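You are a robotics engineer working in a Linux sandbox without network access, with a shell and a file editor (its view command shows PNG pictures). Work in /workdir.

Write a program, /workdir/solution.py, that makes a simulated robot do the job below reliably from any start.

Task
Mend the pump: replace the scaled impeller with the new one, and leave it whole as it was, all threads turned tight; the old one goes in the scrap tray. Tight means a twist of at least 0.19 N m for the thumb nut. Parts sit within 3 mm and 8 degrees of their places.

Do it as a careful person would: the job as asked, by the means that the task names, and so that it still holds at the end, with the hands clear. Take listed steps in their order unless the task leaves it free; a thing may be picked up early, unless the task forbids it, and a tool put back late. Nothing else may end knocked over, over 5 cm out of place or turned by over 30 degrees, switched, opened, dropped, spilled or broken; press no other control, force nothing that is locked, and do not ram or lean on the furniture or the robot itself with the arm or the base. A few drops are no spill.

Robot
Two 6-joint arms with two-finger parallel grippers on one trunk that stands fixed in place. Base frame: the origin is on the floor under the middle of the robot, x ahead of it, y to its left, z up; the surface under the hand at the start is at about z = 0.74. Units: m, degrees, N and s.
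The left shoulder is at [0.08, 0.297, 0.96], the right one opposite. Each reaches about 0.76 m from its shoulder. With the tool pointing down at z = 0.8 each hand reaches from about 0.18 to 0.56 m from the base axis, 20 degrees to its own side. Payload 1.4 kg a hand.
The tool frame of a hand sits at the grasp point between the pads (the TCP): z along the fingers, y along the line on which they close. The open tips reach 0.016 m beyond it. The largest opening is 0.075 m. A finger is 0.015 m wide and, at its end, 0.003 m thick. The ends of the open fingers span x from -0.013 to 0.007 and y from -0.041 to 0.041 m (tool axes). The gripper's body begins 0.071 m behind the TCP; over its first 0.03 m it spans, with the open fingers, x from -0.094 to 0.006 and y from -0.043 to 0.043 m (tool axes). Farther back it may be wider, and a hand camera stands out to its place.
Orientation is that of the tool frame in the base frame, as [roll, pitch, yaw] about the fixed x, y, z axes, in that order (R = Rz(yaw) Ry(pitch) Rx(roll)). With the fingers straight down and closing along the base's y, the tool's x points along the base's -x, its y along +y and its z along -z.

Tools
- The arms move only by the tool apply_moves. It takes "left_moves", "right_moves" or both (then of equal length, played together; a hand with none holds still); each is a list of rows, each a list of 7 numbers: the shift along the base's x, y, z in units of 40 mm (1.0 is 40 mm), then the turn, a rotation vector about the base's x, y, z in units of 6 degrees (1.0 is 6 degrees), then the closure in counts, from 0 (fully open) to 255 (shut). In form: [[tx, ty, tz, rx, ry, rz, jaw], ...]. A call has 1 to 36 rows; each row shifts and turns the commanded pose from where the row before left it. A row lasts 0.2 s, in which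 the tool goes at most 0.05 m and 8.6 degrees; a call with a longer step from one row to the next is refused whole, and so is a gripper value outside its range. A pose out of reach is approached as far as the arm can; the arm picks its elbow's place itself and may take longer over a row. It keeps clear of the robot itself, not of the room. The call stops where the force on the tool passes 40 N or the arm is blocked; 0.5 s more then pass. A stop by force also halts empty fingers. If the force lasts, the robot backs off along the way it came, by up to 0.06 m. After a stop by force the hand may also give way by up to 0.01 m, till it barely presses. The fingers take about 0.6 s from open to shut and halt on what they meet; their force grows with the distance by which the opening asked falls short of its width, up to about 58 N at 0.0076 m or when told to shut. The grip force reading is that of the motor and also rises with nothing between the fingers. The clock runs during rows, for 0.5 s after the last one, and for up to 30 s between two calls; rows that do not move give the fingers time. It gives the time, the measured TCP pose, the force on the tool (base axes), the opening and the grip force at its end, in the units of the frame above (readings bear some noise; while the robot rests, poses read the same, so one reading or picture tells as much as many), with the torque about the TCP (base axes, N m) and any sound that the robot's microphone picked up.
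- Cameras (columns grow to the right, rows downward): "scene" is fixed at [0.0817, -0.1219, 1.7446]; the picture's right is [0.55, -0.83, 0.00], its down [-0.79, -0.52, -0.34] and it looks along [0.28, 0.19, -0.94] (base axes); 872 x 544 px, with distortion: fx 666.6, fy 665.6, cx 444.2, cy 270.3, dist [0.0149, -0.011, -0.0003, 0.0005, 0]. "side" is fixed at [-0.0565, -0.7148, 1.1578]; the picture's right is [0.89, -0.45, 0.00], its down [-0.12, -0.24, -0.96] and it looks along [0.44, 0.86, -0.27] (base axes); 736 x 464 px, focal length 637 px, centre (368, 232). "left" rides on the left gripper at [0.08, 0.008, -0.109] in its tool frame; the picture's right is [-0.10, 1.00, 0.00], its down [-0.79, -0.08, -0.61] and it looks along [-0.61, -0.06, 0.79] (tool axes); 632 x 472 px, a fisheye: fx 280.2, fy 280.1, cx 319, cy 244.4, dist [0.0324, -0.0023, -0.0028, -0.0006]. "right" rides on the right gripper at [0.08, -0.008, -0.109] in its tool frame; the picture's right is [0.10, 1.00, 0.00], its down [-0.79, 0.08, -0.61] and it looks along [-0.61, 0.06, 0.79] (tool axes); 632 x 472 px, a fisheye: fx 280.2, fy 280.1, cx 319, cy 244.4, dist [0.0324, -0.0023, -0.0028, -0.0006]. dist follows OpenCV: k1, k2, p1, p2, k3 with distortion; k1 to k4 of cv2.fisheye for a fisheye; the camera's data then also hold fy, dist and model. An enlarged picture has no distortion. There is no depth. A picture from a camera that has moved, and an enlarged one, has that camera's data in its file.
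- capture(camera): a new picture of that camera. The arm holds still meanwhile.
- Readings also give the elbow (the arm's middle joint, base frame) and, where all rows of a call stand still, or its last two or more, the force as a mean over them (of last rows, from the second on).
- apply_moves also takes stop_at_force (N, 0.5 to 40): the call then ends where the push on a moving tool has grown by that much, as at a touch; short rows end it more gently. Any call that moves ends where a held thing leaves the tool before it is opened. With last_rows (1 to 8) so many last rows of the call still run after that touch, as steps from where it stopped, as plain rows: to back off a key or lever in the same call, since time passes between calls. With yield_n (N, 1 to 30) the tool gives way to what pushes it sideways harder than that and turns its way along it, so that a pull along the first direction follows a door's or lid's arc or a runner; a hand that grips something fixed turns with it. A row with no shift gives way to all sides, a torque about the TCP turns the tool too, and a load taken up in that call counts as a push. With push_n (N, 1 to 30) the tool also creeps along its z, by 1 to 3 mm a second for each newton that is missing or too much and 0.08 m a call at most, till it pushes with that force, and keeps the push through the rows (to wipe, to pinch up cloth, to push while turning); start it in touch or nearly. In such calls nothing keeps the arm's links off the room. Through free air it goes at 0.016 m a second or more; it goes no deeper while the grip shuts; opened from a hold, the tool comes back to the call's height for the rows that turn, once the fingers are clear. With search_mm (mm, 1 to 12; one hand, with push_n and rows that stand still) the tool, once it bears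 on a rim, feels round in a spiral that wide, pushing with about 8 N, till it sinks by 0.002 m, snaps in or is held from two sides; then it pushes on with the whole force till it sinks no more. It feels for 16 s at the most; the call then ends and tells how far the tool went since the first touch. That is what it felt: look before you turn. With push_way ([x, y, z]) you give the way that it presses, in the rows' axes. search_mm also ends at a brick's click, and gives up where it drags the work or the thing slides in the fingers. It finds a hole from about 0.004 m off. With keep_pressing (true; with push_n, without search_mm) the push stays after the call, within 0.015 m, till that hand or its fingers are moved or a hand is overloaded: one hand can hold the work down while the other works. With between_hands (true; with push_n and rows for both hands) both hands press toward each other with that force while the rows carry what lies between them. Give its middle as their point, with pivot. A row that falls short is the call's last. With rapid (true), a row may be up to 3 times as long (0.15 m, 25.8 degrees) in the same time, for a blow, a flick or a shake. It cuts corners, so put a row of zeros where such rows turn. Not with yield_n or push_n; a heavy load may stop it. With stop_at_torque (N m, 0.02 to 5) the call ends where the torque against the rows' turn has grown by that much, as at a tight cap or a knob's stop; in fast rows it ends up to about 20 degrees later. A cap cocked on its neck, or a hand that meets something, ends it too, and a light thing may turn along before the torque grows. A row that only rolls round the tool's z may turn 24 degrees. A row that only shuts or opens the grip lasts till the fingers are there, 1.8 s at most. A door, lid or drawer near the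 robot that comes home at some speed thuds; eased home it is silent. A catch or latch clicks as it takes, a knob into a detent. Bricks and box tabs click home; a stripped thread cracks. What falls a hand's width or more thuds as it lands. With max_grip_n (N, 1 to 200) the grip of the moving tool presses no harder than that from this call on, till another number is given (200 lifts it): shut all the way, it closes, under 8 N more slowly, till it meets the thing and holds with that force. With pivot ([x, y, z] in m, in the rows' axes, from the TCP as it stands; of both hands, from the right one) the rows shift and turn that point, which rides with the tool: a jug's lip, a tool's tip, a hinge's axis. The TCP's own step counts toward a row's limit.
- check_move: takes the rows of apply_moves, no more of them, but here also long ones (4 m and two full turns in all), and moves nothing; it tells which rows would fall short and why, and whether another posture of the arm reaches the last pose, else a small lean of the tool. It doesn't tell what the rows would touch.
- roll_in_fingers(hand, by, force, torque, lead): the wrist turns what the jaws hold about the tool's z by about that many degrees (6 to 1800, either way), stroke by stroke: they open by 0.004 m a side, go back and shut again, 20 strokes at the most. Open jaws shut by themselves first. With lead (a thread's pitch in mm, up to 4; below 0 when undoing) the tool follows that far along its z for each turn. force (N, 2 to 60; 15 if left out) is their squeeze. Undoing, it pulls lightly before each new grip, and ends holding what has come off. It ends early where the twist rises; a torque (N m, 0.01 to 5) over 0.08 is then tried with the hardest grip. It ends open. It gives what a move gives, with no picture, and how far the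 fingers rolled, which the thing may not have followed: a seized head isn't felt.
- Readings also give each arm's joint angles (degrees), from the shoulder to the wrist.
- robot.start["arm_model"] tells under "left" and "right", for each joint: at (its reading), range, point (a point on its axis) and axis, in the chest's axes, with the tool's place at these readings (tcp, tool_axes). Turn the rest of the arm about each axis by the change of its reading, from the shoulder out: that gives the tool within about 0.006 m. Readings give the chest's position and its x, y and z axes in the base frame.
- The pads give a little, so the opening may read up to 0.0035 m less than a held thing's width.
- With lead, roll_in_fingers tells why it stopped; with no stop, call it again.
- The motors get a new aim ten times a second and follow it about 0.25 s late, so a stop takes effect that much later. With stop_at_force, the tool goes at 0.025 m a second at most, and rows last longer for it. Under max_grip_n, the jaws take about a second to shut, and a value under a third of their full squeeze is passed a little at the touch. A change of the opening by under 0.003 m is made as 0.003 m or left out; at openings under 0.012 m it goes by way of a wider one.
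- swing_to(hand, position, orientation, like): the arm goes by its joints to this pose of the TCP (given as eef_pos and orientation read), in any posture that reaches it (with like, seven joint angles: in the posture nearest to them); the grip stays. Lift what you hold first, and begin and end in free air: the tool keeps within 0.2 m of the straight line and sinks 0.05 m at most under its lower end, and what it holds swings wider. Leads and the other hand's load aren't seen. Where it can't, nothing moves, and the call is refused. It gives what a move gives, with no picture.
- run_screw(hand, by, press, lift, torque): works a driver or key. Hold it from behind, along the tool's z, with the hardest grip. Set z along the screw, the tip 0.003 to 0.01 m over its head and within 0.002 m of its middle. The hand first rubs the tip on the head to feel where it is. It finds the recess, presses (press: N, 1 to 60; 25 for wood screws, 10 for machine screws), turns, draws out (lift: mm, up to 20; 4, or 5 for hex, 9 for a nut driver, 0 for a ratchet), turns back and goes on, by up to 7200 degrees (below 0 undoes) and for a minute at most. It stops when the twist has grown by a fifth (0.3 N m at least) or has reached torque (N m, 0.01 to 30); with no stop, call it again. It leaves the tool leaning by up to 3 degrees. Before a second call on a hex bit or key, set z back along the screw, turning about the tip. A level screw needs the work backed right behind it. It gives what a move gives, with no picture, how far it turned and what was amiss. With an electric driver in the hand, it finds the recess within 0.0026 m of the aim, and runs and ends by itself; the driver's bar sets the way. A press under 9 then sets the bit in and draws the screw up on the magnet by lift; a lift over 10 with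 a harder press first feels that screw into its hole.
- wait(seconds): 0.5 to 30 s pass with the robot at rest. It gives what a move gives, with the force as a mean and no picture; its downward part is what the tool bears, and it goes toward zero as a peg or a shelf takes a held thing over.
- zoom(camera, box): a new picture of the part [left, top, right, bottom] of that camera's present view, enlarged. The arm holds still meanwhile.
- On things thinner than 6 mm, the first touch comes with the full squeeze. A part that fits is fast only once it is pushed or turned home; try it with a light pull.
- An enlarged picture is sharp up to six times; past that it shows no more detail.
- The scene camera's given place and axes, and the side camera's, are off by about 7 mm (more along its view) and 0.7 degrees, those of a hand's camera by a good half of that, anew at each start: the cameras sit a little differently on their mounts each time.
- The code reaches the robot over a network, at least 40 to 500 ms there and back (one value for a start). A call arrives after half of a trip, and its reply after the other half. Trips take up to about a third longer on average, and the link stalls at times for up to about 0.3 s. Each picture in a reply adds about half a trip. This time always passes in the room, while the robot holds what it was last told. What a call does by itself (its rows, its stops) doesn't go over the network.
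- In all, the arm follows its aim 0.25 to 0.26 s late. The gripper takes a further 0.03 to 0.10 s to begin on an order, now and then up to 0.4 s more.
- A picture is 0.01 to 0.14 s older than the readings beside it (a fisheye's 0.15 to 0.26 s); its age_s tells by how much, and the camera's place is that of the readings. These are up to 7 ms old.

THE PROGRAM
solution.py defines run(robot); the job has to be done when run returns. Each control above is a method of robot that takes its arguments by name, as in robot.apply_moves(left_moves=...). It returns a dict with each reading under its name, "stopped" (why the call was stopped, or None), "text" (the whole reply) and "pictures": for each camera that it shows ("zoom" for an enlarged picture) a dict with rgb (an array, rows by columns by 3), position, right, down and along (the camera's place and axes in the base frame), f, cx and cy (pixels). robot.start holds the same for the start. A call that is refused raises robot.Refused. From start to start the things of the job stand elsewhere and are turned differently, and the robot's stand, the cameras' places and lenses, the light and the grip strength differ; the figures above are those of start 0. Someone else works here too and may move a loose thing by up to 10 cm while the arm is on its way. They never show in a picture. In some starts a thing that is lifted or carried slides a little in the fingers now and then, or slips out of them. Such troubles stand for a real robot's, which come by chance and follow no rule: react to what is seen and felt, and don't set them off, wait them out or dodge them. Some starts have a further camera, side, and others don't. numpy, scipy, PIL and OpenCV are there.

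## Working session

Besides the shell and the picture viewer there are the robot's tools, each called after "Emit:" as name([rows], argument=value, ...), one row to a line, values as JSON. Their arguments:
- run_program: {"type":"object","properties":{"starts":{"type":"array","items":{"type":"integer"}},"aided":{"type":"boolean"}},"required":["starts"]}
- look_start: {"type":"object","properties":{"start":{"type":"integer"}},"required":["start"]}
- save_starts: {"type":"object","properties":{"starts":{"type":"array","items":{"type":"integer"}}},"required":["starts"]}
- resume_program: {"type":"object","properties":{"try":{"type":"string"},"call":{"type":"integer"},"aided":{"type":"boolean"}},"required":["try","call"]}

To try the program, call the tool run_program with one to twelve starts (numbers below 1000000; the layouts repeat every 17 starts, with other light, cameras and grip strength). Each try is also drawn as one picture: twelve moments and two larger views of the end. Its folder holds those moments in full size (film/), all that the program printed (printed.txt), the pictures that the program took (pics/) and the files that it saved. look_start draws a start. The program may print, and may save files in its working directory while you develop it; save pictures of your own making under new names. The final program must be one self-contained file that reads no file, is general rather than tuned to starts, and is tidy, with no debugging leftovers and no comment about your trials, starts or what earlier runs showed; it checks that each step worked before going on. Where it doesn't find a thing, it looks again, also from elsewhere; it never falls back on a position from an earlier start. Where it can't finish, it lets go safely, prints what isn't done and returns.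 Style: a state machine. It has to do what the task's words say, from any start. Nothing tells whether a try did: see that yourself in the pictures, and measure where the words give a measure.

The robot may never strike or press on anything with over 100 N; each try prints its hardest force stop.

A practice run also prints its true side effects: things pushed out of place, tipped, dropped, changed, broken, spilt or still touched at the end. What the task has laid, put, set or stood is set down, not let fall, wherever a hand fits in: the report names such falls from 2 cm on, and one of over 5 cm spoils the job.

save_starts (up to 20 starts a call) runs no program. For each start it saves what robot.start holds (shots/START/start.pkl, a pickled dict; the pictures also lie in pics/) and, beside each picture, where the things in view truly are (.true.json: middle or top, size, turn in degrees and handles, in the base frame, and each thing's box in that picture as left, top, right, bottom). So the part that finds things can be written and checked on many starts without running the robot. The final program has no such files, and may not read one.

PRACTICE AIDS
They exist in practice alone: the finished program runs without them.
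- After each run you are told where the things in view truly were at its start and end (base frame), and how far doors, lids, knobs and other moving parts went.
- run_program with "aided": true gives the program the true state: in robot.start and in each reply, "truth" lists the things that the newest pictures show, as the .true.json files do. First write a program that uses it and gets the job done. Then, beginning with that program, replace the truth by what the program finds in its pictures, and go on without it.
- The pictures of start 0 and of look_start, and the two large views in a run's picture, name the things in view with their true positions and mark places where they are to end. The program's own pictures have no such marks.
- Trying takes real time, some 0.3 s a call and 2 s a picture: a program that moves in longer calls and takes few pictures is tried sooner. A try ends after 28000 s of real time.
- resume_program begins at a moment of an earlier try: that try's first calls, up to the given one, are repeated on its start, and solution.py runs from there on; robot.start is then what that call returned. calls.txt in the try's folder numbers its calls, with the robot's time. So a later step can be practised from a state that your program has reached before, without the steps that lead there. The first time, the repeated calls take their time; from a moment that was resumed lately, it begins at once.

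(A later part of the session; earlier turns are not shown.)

```bash
cd /workdir; cat src/e_arm.py src/f_world.py
```

```text
# ---------------------------------------------------------------- the arms

JOINTS = [0, 1, 3, 4, 5, 6]
FINGERS_DOWN = np.diag([-1.0, 1.0, -1.0])
LINK_MASSES = np.array([1.4, 1.0, 0.45, 0.4, 0.7])
FRICTION = np.array([0.40, 0.70, 0.35, 0.25, 0.50, 0.50]) * DEG    # how far a joint trails its order
STIFFNESS = np.array([80.0, 80.0, 80.0, 10.0, 10.0, 10.0])         # N m per radian
PLAY = 0.15 * DEG                                                  # backlash of the first joint
STRAIGHT_ELBOW = 14 * DEG
BENT_ARM = np.array([45, 75, 55, 90]) * DEG

# What the readings get wrong: the base's pose, the joints' zeros, their sag per N m,
# the tool's pose, and the true size of the first joint's backlash.
ERROR_MEAN = np.r_[np.zeros(12), np.array([0, 0.02, 0.05, 0.25, 0.35, 0]) * DEG, np.zeros(7)]
ERROR_SPREAD = np.r_[
    np.array([15, 15, 4]) * MM, np.array([0.5, 0.5, 1.0]) * DEG,
    np.array([0.6, 0.8, 0.8, 3.0, 1.5, 3.0]) * DEG,
    np.array([0.01, 0.03, 0.08, 0.15, 0.2, 0.01]) * DEG,
    np.full(3, 0.5 * MM), np.full(3, 0.25 * DEG), 0.05 * DEG]
ERROR_LEFT_OVER = np.r_[np.full(3, 0.4 * MM), np.full(3, 0.1 * DEG)]


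def hand_pose(tip, yaw, pitch):
    """The tool's pose with its fingertips at tip, leaning back by pitch and facing along yaw."""
    axes = turn(Z * yaw) @ turn(-Y * pitch) @ FINGERS_DOWN
    return pose(tip - axes @ TIP, axes)


def tip_of(tool):
    return apply(tool, TIP)


def facing(tool):
    return np.arctan2(-tool[0, 1], tool[1, 1])


def pitch_of(tool):
    return np.arctan2(-tool[2, 0], -tool[2, 2])


def between(start, end, step=25 * MM, angle=6.5 * DEG):
    """Evenly spaced tool poses that take the fingertips straight from start to end."""
    change = difference(end @ pose(TIP), start @ pose(TIP))
    count = int(max(1, np.ceil(norm(change[:3]) / step), np.ceil(norm(change[3:]) / angle)))
    return [nudged(start @ pose(TIP), change * k / count) @ pose(-TIP) for k in range(1, count + 1)]


def read_pose(reply, hand):
    axes = Rotation.from_euler("xyz", reply[f"{hand}_orientation"], degrees=True).as_matrix()
    return pose(reply[f"{hand}_eef_pos"], axes)


def solve(forward, target, angles):
    """Joint angles near the given ones for which forward gives the target, or None."""
    for _ in range(30):
        tool, jacobian = forward(angles)
        miss = difference(target, tool)
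        if np.abs(miss).max() < 2e-5:
            return angles
        step = np.linalg.solve(jacobian.T @ jacobian + 1e-6 * np.eye(6), jacobian.T @ miss)
        angles = angles + step * min(1, 0.4 / np.abs(step).max())
    return None


class Chain:
    """An arm's geometry as the robot states it, in the base frame."""

    def __init__(self, start, hand):
        model = start["arm_model"][hand]
        chest = pose(start["chest position"], np.transpose(start["chest axes"]))
        self.zero = np.radians(model["at"])[JOINTS]
        self.limits = np.radians(model["range"])[JOINTS]
        self.limits[2, 0] = STRAIGHT_ELBOW
        self.points = apply(chest, model["point"])[JOINTS]
        self.axes = unit(np.array(model["axis"])[JOINTS]) @ chest[:3, :3].T
        self.tool = chest @ pose(model["tcp"], Rotation.from_matrix(np.transpose(model["tool_axes"])).as_matrix())

    def joints(self, angles):
        """The tool's pose, and a point on each joint's axis and that axis."""
        axes, origin = np.eye(3), np.zeros(3)
        points, directions = np.empty((6, 3)), np.empty((6, 3))
        for k in range(6):
            points[k], directions[k] = axes @ self.points[k] + origin, axes @ self.axes[k]
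            axes = axes @ turn(self.axes[k] * (angles[k] - self.zero[k]))
            origin = points[k] - axes @ self.points[k]
        return pose(origin, axes) @ self.tool, points, directions

    def forward(self, angles):
        tool, points, directions = self.joints(angles)
        return tool, np.vstack([np.cross(directions, tool[:3, 3] - points).T, directions.T])

    def weight_torques(self, angles):
        tool, points, directions = self.joints(angles)
        centres = np.array([points[1:3].mean(axis=0), points[2:4].mean(axis=0), points[3], points[4],
                            apply(tool, (-0.045, 0, -0.11))])
        carried = np.triu(np.ones((6, 5)), -1) * LINK_MASSES
        levers = carried @ centres - carried.sum(axis=1)[:, None] * points
        return (directions * np.cross(levers, -9.81 * Z)).sum(axis=1)

    def room(self, angles):
        """How far the nearest joint is from its end."""
        return min((angles - self.limits[:, 0]).min(), (self.limits[:, 1] - angles).min())


class Calibration:
    """Where the tool truly is in the pump's frame, learnt from the hand camera's sightings."""

    def __init__(self, chain):
        self.chain, self.base = chain, np.eye(4)
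        self.errors, self.covariance = ERROR_MEAN.copy(), np.diag(ERROR_SPREAD ** 2)
        self.sightings = []
        self.latest = None

    def model(self, angles, slack=0.0):
        """The tool's pose, its Jacobian, and its slopes with respect to the errors."""
        errors, torques = self.errors, self.chain.weight_torques(angles)
        true = angles + errors[6:12] + errors[12:18] * torques + np.eye(6)[0] * errors[24] * slack
        tool, jacobian = self.chain.forward(true)
        base = nudged(np.eye(4), errors[:6]) @ self.base
        tool = base @ tool @ nudged(np.eye(4), errors[18:24])
        jacobian = np.kron(np.eye(2), base[:3, :3]) @ jacobian
        by_base = np.eye(6)
        by_base[:3, 3:] = np.cross(np.eye(3), tool[:3, 3]).T
        slopes = np.hstack([by_base, jacobian, jacobian * torques,
                            np.kron(np.eye(2), tool[:3, :3]), jacobian[:, :1] * slack])
        return tool, jacobian, slopes

    def forward(self, angles, slack=0.0):
        """The model, corrected near the latest sighting by what that one left unexplained."""
        tool, jacobian, _ = self.model(angles, slack)
        if self.latest is not None:
            seen_at, left_over = self.latest
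            tool = nudged(tool, left_over * np.exp(-0.5 * (norm(angles - seen_at) / (15 * DEG)) ** 2))
        return tool, jacobian

    def doubt(self, angles):
        slopes = self.model(angles)[2]
        return slopes @ self.covariance @ slopes.T + np.diag((3 * ERROR_LEFT_OVER) ** 2)

    def learn(self, angles, slack, tool, information):
        noise = np.linalg.inv(information + np.eye(6)) + np.diag(ERROR_LEFT_OVER ** 2)
        fresh = [s for s in self.sightings if norm(s[0] - angles) > 2 * DEG]
        self.sightings = fresh[-39:] + [(angles, slack, tool, np.linalg.inv(noise))]
        for _ in range(3):
            normal = np.diag(1 / ERROR_SPREAD ** 2)
            pull = normal @ (ERROR_MEAN - self.errors)
            for seen_at, seen_slack, seen, weight in self.sightings:
                expected, _, slopes = self.model(seen_at, seen_slack)
                miss = difference(seen, expected)
                weight = weight / (1 + miss @ weight @ miss / 60) if len(self.sightings) > 3 else weight
                normal, pull = normal + slopes.T @ weight @ slopes, pull + slopes.T @ weight @ miss
            self.errors = self.errors + np.linalg.solve(normal, pull)
        self.covariance = np.linalg.inv(normal)
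        trusted = np.linalg.solve(information + np.diag(1 / (2 * ERROR_LEFT_OVER) ** 2), information)
        self.latest = angles, trusted @ difference(tool, self.model(angles, slack)[0])


class Trouble(Exception):
    """A step did not go as planned."""


class Arm:
    """Moves one arm in the pump's frame, allowing for its friction and its false readings."""

    def __init__(self, robot, name):
        start = robot.start
        self.robot, self.name = robot, name
        self.chain = Chain(start, name)
        self.calibration = Calibration(self.chain)
        self.link = np.radians(start[f"{name}_joint angles"][0])
        self.read(start)
        self.rest()
        self.bias, self.jaw = np.zeros(6), 0.0

    def read(self, reply):
        self.reply = reply
        coarse = np.radians(reply[f"{self.name}_joint angles"])[JOINTS]
        tool, jacobian = self.chain.forward(coarse)
        weighted = jacobian.T / np.repeat([0.06 * MM, 0.04 * DEG], 3) ** 2
        self.motors = coarse + np.linalg.solve(weighted @ jacobian + np.eye(6) / (0.04 * DEG) ** 2,
                                               weighted @ difference(read_pose(reply, self.name), tool))
        self.link = np.clip(self.link, self.motors[0] - PLAY, self.motors[0] + PLAY)
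        self.slack = (self.link - self.motors[0]) / PLAY
        self.angles = np.r_[self.link, self.motors[1:]]
        self.width = reply[f"{self.name}_width"]

    def rest(self):
        """Notes that the robot's order is the pose that it reads, as it is after a stop."""
        self.order = read_pose(self.reply, self.name)
        self.ordered, self.aim, self.way = self.motors.copy(), self.angles.copy(), np.zeros(6)

    @property
    def tool(self):
        return self.calibration.forward(self.angles, self.slack)[0]

    @property
    def twist(self):
        return self.reply[f"{self.name}_wrist_torque"][2]

    @property
    def shoulder(self):
        return apply(self.calibration.base, self.chain.points[0])

    def bearing(self, point):
        """The direction from the shoulder to a point."""
        return np.arctan2(*(point - self.shoulder)[1::-1])

    def reach(self, tool, near=None):
        """Joint angles for a tool pose, or None if it is out of reach."""
        if near is None:
            bearing = self.bearing(tip_of(tool))
            near = np.r_[heading(self.calibration.base) - bearing, BENT_ARM, wrap(facing(tool) - bearing)]
        angles = solve(self.calibration.forward, tool, near)
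        return angles if angles is not None and self.chain.room(angles) > 2 * DEG else None

    def route(self, tools, start=None):
        angles, path = self.aim if start is None else start, []
        for tool in tools:
            angles = self.reach(tool, angles)
            if angles is None:
                raise Trouble("a pose is out of reach")
            path.append(angles)
        return path

    def crossing(self, start, end):
        """A path between two postures on which the fingertips go straight."""
        first, last = (tip_of(self.calibration.forward(angles)[0]) for angles in (start, end))
        count = int(max(norm(last - first) / (40 * MM), np.abs(end - start).max() / (8 * DEG))) + 1
        path = []
        for share in np.arange(1, count + 1) / count:
            angles = start + share * (end - start)
            tool = self.calibration.forward(angles)[0]
            straight = self.reach(shifted(tool, first + share * (last - first) - tip_of(tool)), angles)
            path.append(angles if straight is None else straight)
        return path

    def send(self, orders, jaws=None, **options):
        """Plays joint orders as rows of tool steps."""
        rows = []
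        for angles, jaw in zip(orders, jaws or [self.jaw] * len(orders)):
            end = self.chain.forward(angles)[0]
            step = difference(end, self.order)
            size = max(norm(step[:3]) / 0.048, norm(step[3:]) / (8.4 * DEG))
            count = int(size / (3 if options.get("rapid") else 1)) + 1
            rows += [[*map(float, step / count / np.repeat([0.04, 6 * DEG], 3)), float(jaw)]] * count
            self.order, self.ordered, self.jaw = end, angles, jaw
        for first in range(0, len(rows), 36):
            self.read(self.robot.apply_moves(**{f"{self.name}_moves": rows[first:first + 36]}, **options))
            if self.reply["stopped"]:
                self.rest()
                raise Trouble(self.reply["stopped"])

    def orders_for(self, path):
        """Orders that lead each joint along the path, ahead of it by its friction."""
        orders = []
        for angles in path:
            moves = np.abs(angles - self.aim) > 0.04 * DEG
            self.way = np.where(moves, np.sign(angles - self.aim), self.way)
            self.aim = np.where(moves, angles, self.aim)
            self.link = self.aim[0] if moves[0] else self.link
            orders.append(self.aim + self.bias + self.way * FRICTION)
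        return orders

    def follow(self, path, free=True):
        """Passes through postures. In free air, what is left over teaches the joints' bias."""
        start = self.angles
        self.send(self.orders_for(path))
        if free:
            self.bias = self.bias + 0.5 * (np.abs(self.angles - start) > 1 * DEG) * (self.aim - self.angles)

    def move(self, tool, free=True, step=25 * MM):
        self.follow(self.route(between(self.tool, tool, step)), free)

    def lead_for(self, force):
        """How far the joints' orders must lead for the fingertips to bear with this force."""
        tool, jacobian = self.calibration.forward(self.aim)
        return jacobian.T @ np.r_[force, np.cross(tip_of(tool) - tool[:3, 3], force)] / STIFFNESS

    def align(self, point, place, yaw, lever=0.0, within=0.3 * MM):
        """Turns the wrist until lowering the shoulder joint will bring a point of the tool to its place.

        The tool's yaw counts as an error at the given lever. Gives the shoulder joint's share.
        """
        for _ in range(12):
            tool, jacobian = self.calibration.forward(self.angles, self.slack)
            now = apply(tool, point)
            slopes = np.vstack([jacobian[:3] + np.cross(jacobian[3:].T, now - tool[:3, 3]).T, jacobian[5]])
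            yaw_miss = wrap(yaw - facing(tool))
            used = [1, 3, 4, 5] if abs(yaw_miss) * lever > 1.5 * within else [1, 3, 4]
            left = np.zeros(6)
            left[used] = np.linalg.solve(slopes[:len(used), used], np.r_[place - now, yaw_miss][:len(used)])
            misses = np.abs(left) * np.r_[0, 0, 0, norm(slopes[:3, 3:5].T), lever]
            moves, way = misses > within, np.sign(left)
            if norm(misses) < 1.3 * within or not moves.any():
                break
            step = left + way * np.where(way == self.way, 0, 1.3 * FRICTION)
            self.way, self.aim = np.where(moves, way, self.way), np.where(moves, self.angles + left, self.aim)
            self.send([self.ordered + moves * step])
        return left[1]

    def set_jaw(self, width, **options):
        self.send([self.ordered], [jaw_for(width)], **options)


def jaw_for(width):
    return float(np.clip(255 * (1 - width / WIDEST), 0, 255))

# ---------------------------------------------------------------- what is known of the bench

BENCH_HEIGHT = 0.74
FITS, SURE = 0.7, 0.85      # the share of a model's edges that a picture must show
NUT_ON_THREAD = 122.2 * MM  # the highest that a nut sits on its stud
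THREAD_PITCH = 1.0 * MM


class Grip:
    """A place on a part's axis where the fingers take it, given in millimetres."""

    def __init__(self, height, width, depth, opening, turn_by=0.0):
        self.height, self.width, self.depth, self.opening = np.array([height, width, depth, opening]) * MM
        self.turn_by = turn_by

    def tool(self, frame, yaw, pitch):
        return hand_pose(apply(frame, Z * self.height), yaw, pitch) @ pose(Z * self.depth)

    def tools(self, frame):
        """The tool poses that take a part which lies so. The fingers close level and across its axis."""
        if lean(frame) < 10 * DEG or lean(frame) > 170 * DEG:
            yaws = heading(frame) + self.turn_by + np.arange(0, 360, 90 if self.turn_by else 15) * DEG
        else:
            yaws = np.arctan2(frame[1, 2], frame[0, 2]) + np.array([0, np.pi])
        pitches = np.arange(5, 46, 5) if lean(frame) < 10 * DEG else np.arange(-40, 56, 5)
        return [self.tool(frame, yaw, pitch) for yaw in yaws for pitch in pitches * DEG]


class Shape:
    """A kind of part. It looks the same after a turn by period; a round one has period 0."""

    def __init__(self, solids, period, balance=0.0, grips=()):
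        self.solids, self.period, self.grips = solids, period, grips
        self.corners = np.vstack([solid.corners for solid in solids])
        self.radius, self.height = norm(self.corners[:, :2]).max(), self.corners[:, 2].max()
        self.balance = Z * balance * MM
        self.rests = resting_poses(solids, self.balance, period)[:13] if grips else [np.eye(4)]

    def turns(self, rest, tolerance):
        """A resting pose in so many yaws that the outline is never off by more than tolerance."""
        return turns_of(rest, self.period if abs(rest[2, 2]) > 0.99 else 2 * np.pi, 2 * tolerance / self.radius)


NUT = Shape(nut(), 0, 9.3, [Grip(10.3, 25.9, 4.8, 38)])
HOUSING = Shape(housing(), 2 * np.pi, 25, [Grip(50, 30, 9, 44)])
IMPELLER_GRIPS = [Grip(20, 17, 3.5, 30, 45 * DEG)]
OLD_IMPELLER = Shape(impeller("brown"), 90 * DEG, 8, IMPELLER_GRIPS)
NEW_IMPELLER = Shape(impeller("white"), 90 * DEG, 8, IMPELLER_GRIPS)


class Part:
    """A thing that can move. Its frame is None while its whereabouts are not known.

    It meets its stud or shaft with its underside at the height entry, and is at home on seat.
    """

    def __init__(self, name, shape, seat=None, entry=0.0, parking=(0, 0), fitted=False):
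        self.name, self.shape, self.solids = name, shape, shape.solids
        self.seat = None if seat is None else pose(np.multiply(seat, MM))
        self.entry, self.parking = entry * MM, np.r_[parking, 0] * MM
        self.frame = self.seat if fitted else None
        self.last_seen = self.frame
        self.holder = None

    @property
    def middle(self):
        return apply(self.frame, Z * self.shape.height / 2)

    @property
    def mounted(self):
        if self.frame is None or self.seat is None or self.holder:
            return False
        offset = difference(self.frame, self.seat)
        return (norm(offset[:2]) < 4 * MM and -5 * MM < offset[2] and self.frame[2, 3] < self.entry + 2 * MM
                and lean(self.frame) < 10 * DEG and (not self.shape.period or abs(self.yaw_miss) < 10 * DEG))

    @property
    def yaw_miss(self):
        return wrap(heading(self.frame), self.shape.period)

    @property
    def seated(self):
        return self.mounted and self.frame[2, 3] < self.seat[2, 3] + 1.5 * MM


class BenchMap:
    """Where the bench is bare, and how high the things on it that are not known may be."""

    STEP, HALF = 5 * MM, np.array([0.40, 0.60])

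    def __init__(self, view, bodies):
        places = grid((0, 0, 0), self.HALF, self.STEP)
        self.corner = places[0]
        size = tuple(self.cells(places[-1]) + 1)
        pixels = view.project(places)
        wood = (sample(view.share("wood") + view.share("brown"), pixels) > 0.5).reshape(size)
        known = np.isfinite(cast(bodies, view.eye, unit(places - view.eye))[0]).reshape(size)
        bare = wood & ~known & view.contains(pixels).reshape(size)
        known = cv2.dilate(known.astype(np.uint8), np.ones((5, 5), np.uint8)) > 0
        strange = cv2.morphologyEx((~wood & ~known).astype(np.uint8), cv2.MORPH_CLOSE, np.ones((7, 7), np.uint8))
        self.room = cv2.distanceTransform(bare.astype(np.uint8), cv2.DIST_L2, 5) * self.STEP
        self.height = np.minimum(cv2.distanceTransform(strange, cv2.DIST_L2, 5) * self.STEP * 2.5, 0.3)

    def cells(self, points):
        return np.round((points - self.corner)[..., :2] / self.STEP).astype(int)

    def look_up(self, layer, points):
        return layer[tuple(np.clip(self.cells(points), 0, np.array(layer.shape) - 1).T)]

    def block(self, points):
        """Notes that these points are not bare."""
        places = grid((0, 0, 0), self.HALF, self.STEP)
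        self.room = np.minimum(self.room, cKDTree(points).query(places)[0].reshape(self.room.shape))


class World:
    """The pump's parts, the tray and the bench, in the pump's frame."""

    def __init__(self):
        self.nuts = [Part("thumb nut", NUT, (0, STUD_Y * side, DECK + POST), STUD_TOP, (-120, 115 * side), True)
                     for side in (1, -1)]
        self.housing = Part("housing", HOUSING, (0, 0, DECK), STUD_TOP, (-180, 0), True)
        self.old = Part("scaled impeller", OLD_IMPELLER, (0, 0, SEAT), SHAFT_TOP, (-130, 50), True)
        self.new = Part("new impeller", NEW_IMPELLER, (0, 0, SEAT), SHAFT_TOP, (-130, -50))
        self.tray = Part("scrap tray", Shape(TRAY, 90 * DEG))
        self.parts = [self.tray, self.housing, *self.nuts, self.old, self.new]
        self.bench = None

    def bodies(self, without=()):
        return [(STAND, np.eye(4))] + self.loose_bodies(without)

    def loose_bodies(self, without=()):
        return [(part.solids, part.frame) for part in self.parts
                if part.frame is not None and not part.holder and part not in without]

    def landmark(self):
        """The solids that stand fast, and the bodies that may hide them."""
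        if self.housing.seated:
            return COVERED_STAND, self.loose_bodies([self.housing])
        return STAND, self.loose_bodies()

    def surface(self, places, part):
        """The places, raised onto the highest thing that stands there."""
        above = 100 * Z
        rays = unit(places * (1, 1, 0) - above)
        depth = cast([(STAND[:3], np.eye(4))] + self.loose_bodies([part]), above, rays)[0]
        return np.c_[places[:, :2], np.maximum(above[2] + depth * rays[:, 2], 0)]

    def spots(self, part, count=5):
        """Bare places on the bench that are far enough from everything, the handiest first."""
        places = grid(part.parking, (0.15, 0.30), 15 * MM)
        room = self.bench.look_up(self.bench.room, places) - part.shape.radius
        distance = np.minimum(*(gaps(self.bodies([part]), places + Z * z) for z in (2 * MM, 20 * MM)))
        crowding = np.maximum(0, 20 * MM - room) + np.maximum(0, 50 * MM + part.shape.radius - distance)
        cost = norm(places - part.parking) + 8 * crowding
        order = [k for k in np.argsort(cost) if room[k] > 5 * MM and distance[k] > part.shape.radius + 15 * MM]
        return [frame[:3, 3] for frame in apart([pose(places[k]) for k in order[:200]], 40 * MM)[:count]]

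    @property
    def scrapped(self):
        if self.old.frame is None or self.tray.frame is None or self.old.holder:
            return False
        inside = apply(inverse(self.tray.frame), self.old.middle)
        return np.abs(inside[:2]).max() < 36 * MM and inside[2] < 30 * MM


def identify(view, part, centre, radius, world, hidden_by=(), rests=None):
    """The best fit of a part that lies about centre, in any of the given resting poses."""
    others = world.bodies([part]) + list(hidden_by)
    step = max(2 * MM, radius / 16)
    places = world.surface(grid(centre, radius, step), part)
    spread = np.r_[4 * MM, 4 * MM, 2 * MM, 4 * DEG, 4 * DEG, 10 * DEG]
    best = Fit(None)
    if part.seat is not None and norm((centre - part.seat[:3, 3])[:2]) < radius + 10 * MM:
        best = max((refine(view, part, guess, spread / 3, others) for guess in heights_on_seat(part)), key=SCORE)
    for rest in rests or part.shape.rests:
        if best.score > SURE:
            break
        poses = part.shape.turns(rest, step + 0.08 * part.shape.radius)
        guesses = search(view, part.solids, poses, places - rest[:3, 3] * (1, 1, 0), step, others)[:3]
        best = max([best] + [refine(view, part, guess, spread, others, step > 3 * MM) for guess in guesses], key=SCORE)
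    return best


def heights_on_seat(part):
    return [shifted(part.seat, Z * rise) for rise in np.arange(0, part.entry - part.seat[2, 3], 3 * MM)[:5]]


def refine(view, part, guess, spread, others, rough=False):
    """Fits a part near a guess. A fit that rests on few edges counts for less."""
    pivot = apply(guess, Z * part.shape.height / 2)
    fit = locate(view, part.solids, guess, spread, others, pivot, rough)
    if part.shape.period == 90 * DEG and part.shape.grips and fit.score > 0.4:
        turned = best_turn(view, part.solids, fit.frame, others, part.shape.period)
        if norm(difference(turned, fit.frame)[3:]) > 3 * DEG:
            fit = max(fit, locate(view, part.solids, turned, spread, others, pivot), key=SCORE)
    in_full = model_edges(view, part.solids, fit.frame, (), 1).trust.sum()
    fit.score *= min(1, fit.points / max(0.45 * in_full, 15))
    return fit
```

```bash
cd /workdir; cat src/g_hand.py
```

```text
# ---------------------------------------------------------------- cameras and hands

BENCH_POINTS = grid((0.39, 0, BENCH_HEIGHT), (0.17, 0.4), 0.012)
PUMP_TOP = 142 * MM
HOVER = 45 * MM
RUNNING_GRIP, TIGHTENING_GRIP, FULL_GRIP = 25, 42, 200     # N
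TIGHT_TWIST = 0.40      # N m as read, of which the wrist's friction makes up about 0.1


class Camera:
    """A camera of the robot. Its frame is given in the pump's frame."""

    def __init__(self, robot, name):
        self.robot, self.name = robot, name
        self.picture = robot.start["pictures"][name]
        self.frame = camera_pose(self.picture)
        self.bench = View(self.picture, self.frame).bench_colour(BENCH_POINTS)

    def overview(self):
        return View(self.robot.capture(camera=self.name)["pictures"][self.name], self.frame, self.bench)

    def look(self, centre, radius):
        box = View(self.picture, self.frame).box_round(centre, radius)
        return View(self.robot.zoom(camera=self.name, box=box)["pictures"]["zoom"], self.frame, self.bench)

    def body(self):
        return []


class HandCamera(Camera):
    def __init__(self, hand):
        self.hand = hand
        self.mount = np.eye(4)
        super().__init__(hand.robot, hand.name)

    @property
    def frame(self):
        return self.hand.tool @ self.mount

    @frame.setter
    def frame(self, frame):
        self.mount = inverse(read_pose(self.hand.reply, self.name)) @ frame

    def body(self):
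        hand = self.hand
        return gripper(hand.tool, hand.width) + ([(hand.part.solids, hand.carried)] if hand.part else [])

    def find_mount(self):
        """Learns from the outline of the fingers, open and nearly shut, how the camera sits on the hand."""
        views, widths = [], []
        for width in (WIDEST, 22 * MM):
            self.hand.set_jaw(width)
            view = self.look(apply(self.hand.tool, (-0.008, 0, -0.002)), 50 * MM)
            views.append(View(view.picture, self.mount, self.bench))
            widths.append(self.hand.width)
        fit = locate_fingers(views, widths)
        if fit.score > 0.6:
            self.mount = inverse(fit.frame) @ self.mount
        return fit.score > 0.6


class Hand(Arm):
    """An arm with its gripper and camera, and what they can do with a part."""

    def __init__(self, robot, name, world):
        super().__init__(robot, name)
        self.world, self.side = world, 1 if name == "left" else -1
        self.camera = HandCamera(self)
        self.part = self.hold = self.grip = None
        self.parked = self.calibrated = False

    @property
    def carried(self):
        return self.tool @ self.hold

    # ------------------------------------------------------------ getting about

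    def station(self, x, y, z, yaw, pitch):
        """A tool pose that is given in the base frame for the left hand, and mirrored for the right."""
        tip = np.array([x, self.side * y, BENCH_HEIGHT + z])
        return self.calibration.base @ hand_pose(tip, self.side * yaw * DEG, pitch * DEG)

    def raised(self, tool, hanging=0.0):
        """The pose, high enough to pass over the pump with a part that hangs so far below the fingertips."""
        bench = apply(self.calibration.base, Z * BENCH_HEIGHT)[2]
        return shifted(tool, Z * max(0, bench + PUMP_TOP + 20 * MM + hanging - tip_of(tool)[2]))

    def go(self, tool, width=None):
        """Goes up, across and down to a pose."""
        here, hanging = self.tool, 5 * MM
        if self.part:
            hanging = tip_of(here)[2] - apply(self.carried, self.part.shape.corners)[:, 2].min()
        path = [self.aim]
        for step in between(here, self.raised(here, hanging), 35 * MM):
            angles = self.reach(step, path[-1])
            path += [] if angles is None else [angles]
        over = self.raised(tool, hanging)
        arrival = self.reach(over)
        if arrival is None:
            raise Trouble("a pose is out of reach")
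        path = path[1:] + self.crossing(path[-1], arrival)
        if norm(over[:3, 3] - tool[:3, 3]) > MM:
            path += self.route(between(over, tool, 30 * MM), arrival)
        self.jaw, self.parked = self.jaw if width is None else jaw_for(width), False
        self.follow(path)

    def park(self):
        if not self.parked:
            self.go(self.station(0.25, 0.5, 0.24, 45, 10))
            self.parked = True

    def awkwardness(self, tool):
        """A quick lower bound of strain."""
        tip = tip_of(tool)
        return (((pitch_of(tool) - 15 * DEG) / (20 * DEG)) ** 2
                + (wrap(facing(tool) - self.bearing(tip)) / (70 * DEG)) ** 2
                + (max(0, norm((tip - self.shoulder)[:2]) - 0.44) / 0.07) ** 2)

    def strain(self, tool, part, grip):
        """How hard it is to bring the open fingers down to a pose; infinite where it cannot be done."""
        angles = self.reach(tool)
        over = None if angles is None else self.reach(self.raised(tool, grip.height), angles)
        if over is None:
            return np.inf
        fingers, body = apply(tool, finger_points(grip.opening)), apply(tool, BODY_POINTS)
        bodies = self.world.bodies([part])
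        clear = min(min(gaps(bodies, fingers + Z * rise).min(), gaps(bodies, body + Z * rise).min() - 8 * MM)
                    for rise in (0, 25 * MM, 50 * MM))
        if clear < MM or fingers[:, 2].min() < MM or body[:, 2].min() < 12 * MM:
            return np.inf
        points = np.vstack([fingers, body])
        clutter = (self.world.bench.look_up(self.world.bench.height, points) - points[:, 2]).max()
        return (self.awkwardness(tool) + (max(0, 45 * DEG - min(angles[2], over[2])) / (12 * DEG)) ** 2
                + (max(0, 8 * MM - clear) / (3 * MM)) ** 2 + max(0, clutter) / (4 * MM))

    def best_goal(self, part, grip, hold, goals, limit=np.inf):
        """Of (penalty, frame) goals for a part that is held so, the cheapest one under limit, and its cost."""
        best, reverse = None, inverse(hold)
        for bound, penalty, goal in sorted(((penalty + self.awkwardness(goal @ reverse), penalty, goal)
                                            for penalty, goal in goals), key=lambda option: option[0])[:40]:
            if bound >= limit:
                break
            cost = penalty + self.strain(goal @ reverse, part, grip)
            if cost < limit:
                best, limit = goal, cost
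        return best, limit

    # ------------------------------------------------------------ seeing

    def sight(self):
        """Learns from a picture of the pump where the hand truly is."""
        solids, others = self.world.landmark()
        tool, doubt = self.tool, self.calibration.doubt(self.angles)
        unsure = np.sqrt(np.trace(doubt[:3, :3]))
        view = self.camera.look(Z * 80 * MM, 85 * MM + unsure)
        fit = locate(view, solids, np.eye(4), doubt, others + self.camera.body(), tool[:3, 3], unsure > 4 * MM)
        if fit.score > 0.62 and fit.points > 120:
            self.calibration.learn(self.angles, self.slack, inverse(fit.frame) @ tool, fit.information)
            return True
        return False

    def calibrate(self):
        """Finds the camera's seat on the hand, and sights the pump from several sides."""
        for x, y, yaw in ((0.30, 0.14, -70), (0.30, 0.22, -50), (0.33, 0.05, -90)):
            self.go(self.station(x, y, 0.17, yaw, 10))
            if self.camera.find_mount():
                break
        bearing, sightings = self.bearing(np.zeros(3)), 0
        for distance, yaw, height in ((70, -20, 200), (50, 40, 190), (40, -50, 180), (90, 0, 220), (60, 20, 230)):
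            way = turn(Z * (bearing + self.side * yaw * DEG / 2)) @ X
            tool = hand_pose((Z * height - way * distance) * MM, bearing + self.side * yaw * DEG, 20 * DEG)
            if sightings < 3 and self.reach(tool) is not None:
                self.go(tool, 60 * MM)
                sightings += self.sight()
        if sightings < 2:
            raise Trouble(f"the {self.name} camera does not make out the pump")
        self.calibrated = True

    def spot(self, part):
        """Looks for a part where it is thought to be, and then all round there."""
        shape, others = part.shape, self.world.bodies([part]) + self.camera.body()
        view = self.camera.look(part.middle, shape.radius + 18 * MM)
        if part.mounted:
            spread = np.r_[1 * MM, 1 * MM, 2 * MM, 1 * DEG, 1 * DEG, 2 * DEG]
            guesses = [part.frame] + heights_on_seat(part)
        else:
            tilt = 0.7 * DEG if lean(part.frame) < 3 * DEG else 5 * DEG
            spread, guesses = np.r_[4 * MM, 4 * MM, 2 * MM, tilt, tilt, 5 * DEG], [part.frame]
        fit = Fit(None)
        for guess in guesses:
            if fit.score < SURE:
                fit = max(fit, refine(view, part, guess, spread, others, not part.mounted), key=SCORE)
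        if fit.score < SURE and not (part.mounted and fit.score > FITS):
            fit = max(fit, identify(view, part, part.frame[:3, 3], 16 * MM, self.world, self.camera.body()), key=SCORE)
        if fit.score < FITS:
            part.frame = None
            raise Trouble(f"the {part.name} is not where it was")
        part.frame = part.last_seen = fit.frame

    def check_hold(self):
        """Measures how the part sits in the fingers."""
        part, tool = self.part, self.tool
        view = self.camera.look(apply(self.carried, Z * part.shape.height / 2), part.shape.radius + 18 * MM)
        fingers, spread = gripper(tool, self.width), np.repeat([1.5 * MM, 2 * DEG], 3)
        fit = refine(view, part, self.carried, spread, fingers)
        if fit.score < SURE:
            fit = max(fit, refine(view, part, self.carried, 5 * spread, fingers, True), key=SCORE)
        if fit.score < 0.6:
            raise Trouble(f"the {part.name} cannot be made out in the fingers")
        self.hold = inverse(tool) @ fit.frame
        return view

    def is_bare(self, goal):
        """Whether the bench under a goal looks free. What is in the way goes into the bench's map."""
        radius = self.part.shape.radius + 10 * MM
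        view = self.camera.look(goal[:3, 3], radius + 10 * MM)
        points = grid(goal[:3, 3] * (1, 1, 0), radius, 3 * MM)
        points = points[norm(points[:, :2] - goal[:2, 3]) < radius]
        bodies = self.camera.body() + self.world.bodies()
        hidden = [np.isfinite(cast(bodies, view.eye, unit(points + shift - view.eye))[0])
                  for shift in np.c_[around(4) * 6 * MM, np.zeros(4)]]
        pixels = view.project(points)
        taken = (~np.any(hidden, axis=0) & view.contains(pixels)
                 & (sample(view.share("white") + view.share("brass") + view.share("red"), pixels) > 0.6))
        if taken.sum() >= 8:
            self.world.bench.block(points[taken])
        return taken.sum() < 8

    # ------------------------------------------------------------ handling

    def holds(self, grip):
        return abs(self.width + 1.2 * MM - grip.width) < 3.5 * MM

    def take_hold(self, part, grip):
        """Notes that the shut fingers have the part, which they have centred between them."""
        self.hold = inverse(self.tool) @ part.frame
        self.hold[1, 3] -= apply(self.hold, Z * grip.height)[1]
        self.part, self.grip, part.holder = part, grip, self

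    def let_go(self):
        """Opens the fingers and notes where the part is left."""
        part = self.part
        part.frame = part.last_seen = self.carried
        self.part = part.holder = None
        self.set_jaw(self.grip.opening)

    def rise(self):
        self.move(shifted(self.tool, Z * HOVER))

    def pick(self, part, grip, tool):
        """Closes the fingers on a part. Gives False if it lies otherwise than was planned for."""
        planned = part.frame
        self.go(shifted(tool, Z * HOVER), grip.opening)
        if part.mounted:
            self.sight()
        self.spot(part)
        change = difference(part.frame, planned)
        change[5] *= bool(grip.turn_by) or lean(planned) > 10 * DEG
        if norm(change[:3]) > 8 * MM or norm(change[3:]) > 12 * DEG:
            return False
        tool = min(grip.tools(part.frame), key=lambda option: norm(difference(option, tool)[3:]))
        self.move(shifted(tool, Z * 12 * MM))
        for _ in range(3):
            self.move(tool)
            miss = tip_of(tool) - tip_of(self.tool)
            if norm(miss) < 2 * MM:
                break
        self.set_jaw(0, max_grip_n=FULL_GRIP)
        if not self.holds(grip):
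            raise Trouble(f"the fingers did not close on the {part.name}")
        self.take_hold(part, grip)
        return True

    def carry(self, frame, free=True, step=25 * MM):
        self.move(frame @ inverse(self.hold), free, step)

    def set_down(self, goal):
        """Lowers the part until it stops following the arm, and lets go."""
        self.carry(shifted(goal, Z * 8 * MM))
        for depth in (3 * MM, 6 * MM, 9 * MM):
            self.carry(shifted(goal, -Z * depth), free=False, step=5 * MM)
            if self.carried[2, 3] > goal[2, 3] - depth + 2 * MM:
                break
        self.let_go()
        self.rise()

    def pull_off(self):
        """Draws the part off its shaft with a straight and growing pull."""
        start = tip_of(self.tool)[2]
        for force in range(10, 38, 3):
            self.send([self.aim + self.bias + self.lead_for(Z * force)] * 2)
            if tip_of(self.tool)[2] > start + 27 * MM:
                self.aim = self.angles.copy()
                return
        self.send([self.aim + self.bias])
        self.let_go()
        raise Trouble("the impeller does not come off its shaft")

    def press(self, goal, force):
        """Pushes the part straight down toward its goal, and eases off again."""
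        self.aim = self.route([goal @ inverse(self.hold)])[0]
        shares = [0.2, 0.4, 0.6, 0.7, 0.8, 0.9, 1, 1, 1, 0.7, 0.4, 0.1, 0]
        self.send([self.aim + self.bias + self.lead_for(-Z * force * share) for share in shares])
        self.way = np.zeros(6)

    def insert(self, goal):
        """Lowers the part onto its stud or shaft. A try that lands on the end of it is made anew."""
        part = self.part
        mouth = shifted(goal, Z * (part.entry - goal[2, 3]))
        offsets = np.c_[np.vstack([np.zeros((2, 2)), around(5) * 1.3 * MM]), np.zeros(7)]
        for offset in offsets:
            self.carry(shifted(mouth, Z * 18 * MM))
            self.carry(shifted(mouth, Z * 4 * MM + offset))
            self.sight()
            self.check_hold()
            if abs(self.carried[2, 3] - part.entry - 4 * MM) > 3 * MM or lean(self.carried) > 3 * DEG:
                continue
            lever = STUD_Y * MM if part is self.world.housing else 5 * MM * bool(part.shape.period)
            lowering = self.align(self.hold[:3, 3], mouth[:3, 3] + offset, facing(mouth @ inverse(self.hold)), lever)
            self.send([self.ordered + np.eye(6)[1] * (lowering + 1.1 * DEG)])
            self.aim = self.angles.copy()
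            if self.carried[2, 3] < part.entry - 2 * MM:
                return
        raise Trouble(f"the {part.name} does not go on")

    # ------------------------------------------------------------ thumb nuts

    def sweep(self, nut, pitch):
        """The widest range of yaws through which the hand can turn a nut."""
        grip, bearing = nut.shape.grips[0], self.bearing(nut.seat[:3, 3])
        ends = []
        for way in (-1, 1):
            angles, end = None, bearing
            for yaw in bearing + way * np.arange(0, 86, 8.5) * DEG:
                angles = self.reach(grip.tool(nut.frame, yaw, pitch), angles)
                if angles is None or angles[2] < 22 * DEG:
                    break
                end = yaw
            ends.append(end)
        return ends

    def arc(self, nut, pitch, end, step, rise=0.0):
        """Orders that swing the hand about a nut's stud to the yaw end."""
        start, grip = facing(self.tool), nut.shape.grips[0]
        count = int(abs(end - start) / step) + 1
        foot = np.r_[nut.seat[:2, 3], nut.frame[2, 3]]
        return self.orders_for(self.route([grip.tool(pose(foot + Z * rise * share), start + share * (end - start), pitch)
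                                           for share in np.arange(1, count + 1) / count]))

    def stroke(self, nut, pitch, first, last, squeeze, push=0.0):
        """Opens, swings to the yaw first, grips the nut and turns it to the yaw last."""
        grip = nut.shape.grips[0]
        orders = [self.ordered] + self.arc(nut, pitch, first, 20 * DEG)
        jaws = [jaw_for(grip.opening)] * (len(orders) + 1) + [jaw_for(0)]
        self.send(orders + orders[-1:] * 2, jaws, rapid=True, max_grip_n=squeeze)
        if not self.holds(grip):
            nut.frame = None
            raise Trouble("the fingers did not close on the thumb nut")
        rise = np.clip(nut.frame[2, 3] + (last - first) / (2 * np.pi) * THREAD_PITCH,
                       nut.seat[2, 3], NUT_ON_THREAD) - nut.frame[2, 3]
        orders = self.arc(nut, pitch, last, 17 * DEG, rise)
        self.send([order + self.lead_for(-Z * push) for order in orders], rapid=True)
        nut.frame = shifted(nut.frame, Z * rise)

    def approach_nut(self, nut, pitch, yaw):
        grip = nut.shape.grips[0]
        self.go(shifted(grip.tool(nut.frame, yaw, pitch), Z * 25 * MM), grip.opening)
        self.sight()
        self.spot(nut)
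        if not nut.mounted:
            raise Trouble("the thumb nut is not on its stud")
        self.move(grip.tool(nut.frame, yaw, pitch))

    def unscrew(self, nut, pitch, low, high):
        """Turns a nut up its thread until a light pull takes it along."""
        self.approach_nut(nut, pitch, low)
        for count in range(1, int(12 * 2 * np.pi / (high - low))):
            self.stroke(nut, pitch, low, high, FULL_GRIP)
            if nut.frame[2, 3] > NUT_ON_THREAD - 1.5 * MM:
                self.take_hold(nut, nut.shape.grips[0])
                start = self.tool
                self.move(shifted(start, Z * 12 * MM), free=False, step=6 * MM)
                if self.tool[2, 3] > start[2, 3] + 7 * MM:
                    return
                self.part = nut.holder = None
            if count % 5 == 0:
                self.spot(nut)
        raise Trouble("the thumb nut does not come off")

    def screw_down(self, nut, pitch, low, high):
        """Turns a nut down until the fingers slip on it at a twist that is well over tight."""
        self.approach_nut(nut, pitch, high)
        squeeze, near_seat = RUNNING_GRIP, 0
        for count in range(1, int(12 * 2 * np.pi / (high - low))):
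            near_seat += nut.seated
            if nut.seated:
                squeeze = TIGHTENING_GRIP + 5 * max(0, near_seat - 5)
            self.stroke(nut, pitch, high, low, squeeze, 3 * (nut.frame[2, 3] > NUT_ON_THREAD - 1.2 * MM))
            twist = self.twist
            if twist > 0.23 or count % 5 == 0:
                self.spot(nut)
            if twist > TIGHT_TWIST and nut.seated:
                break
        self.set_jaw(nut.shape.grips[0].opening, max_grip_n=FULL_GRIP)
        self.rise()
        self.sight()
        self.spot(nut)
        return twist > TIGHT_TWIST and nut.seated
```

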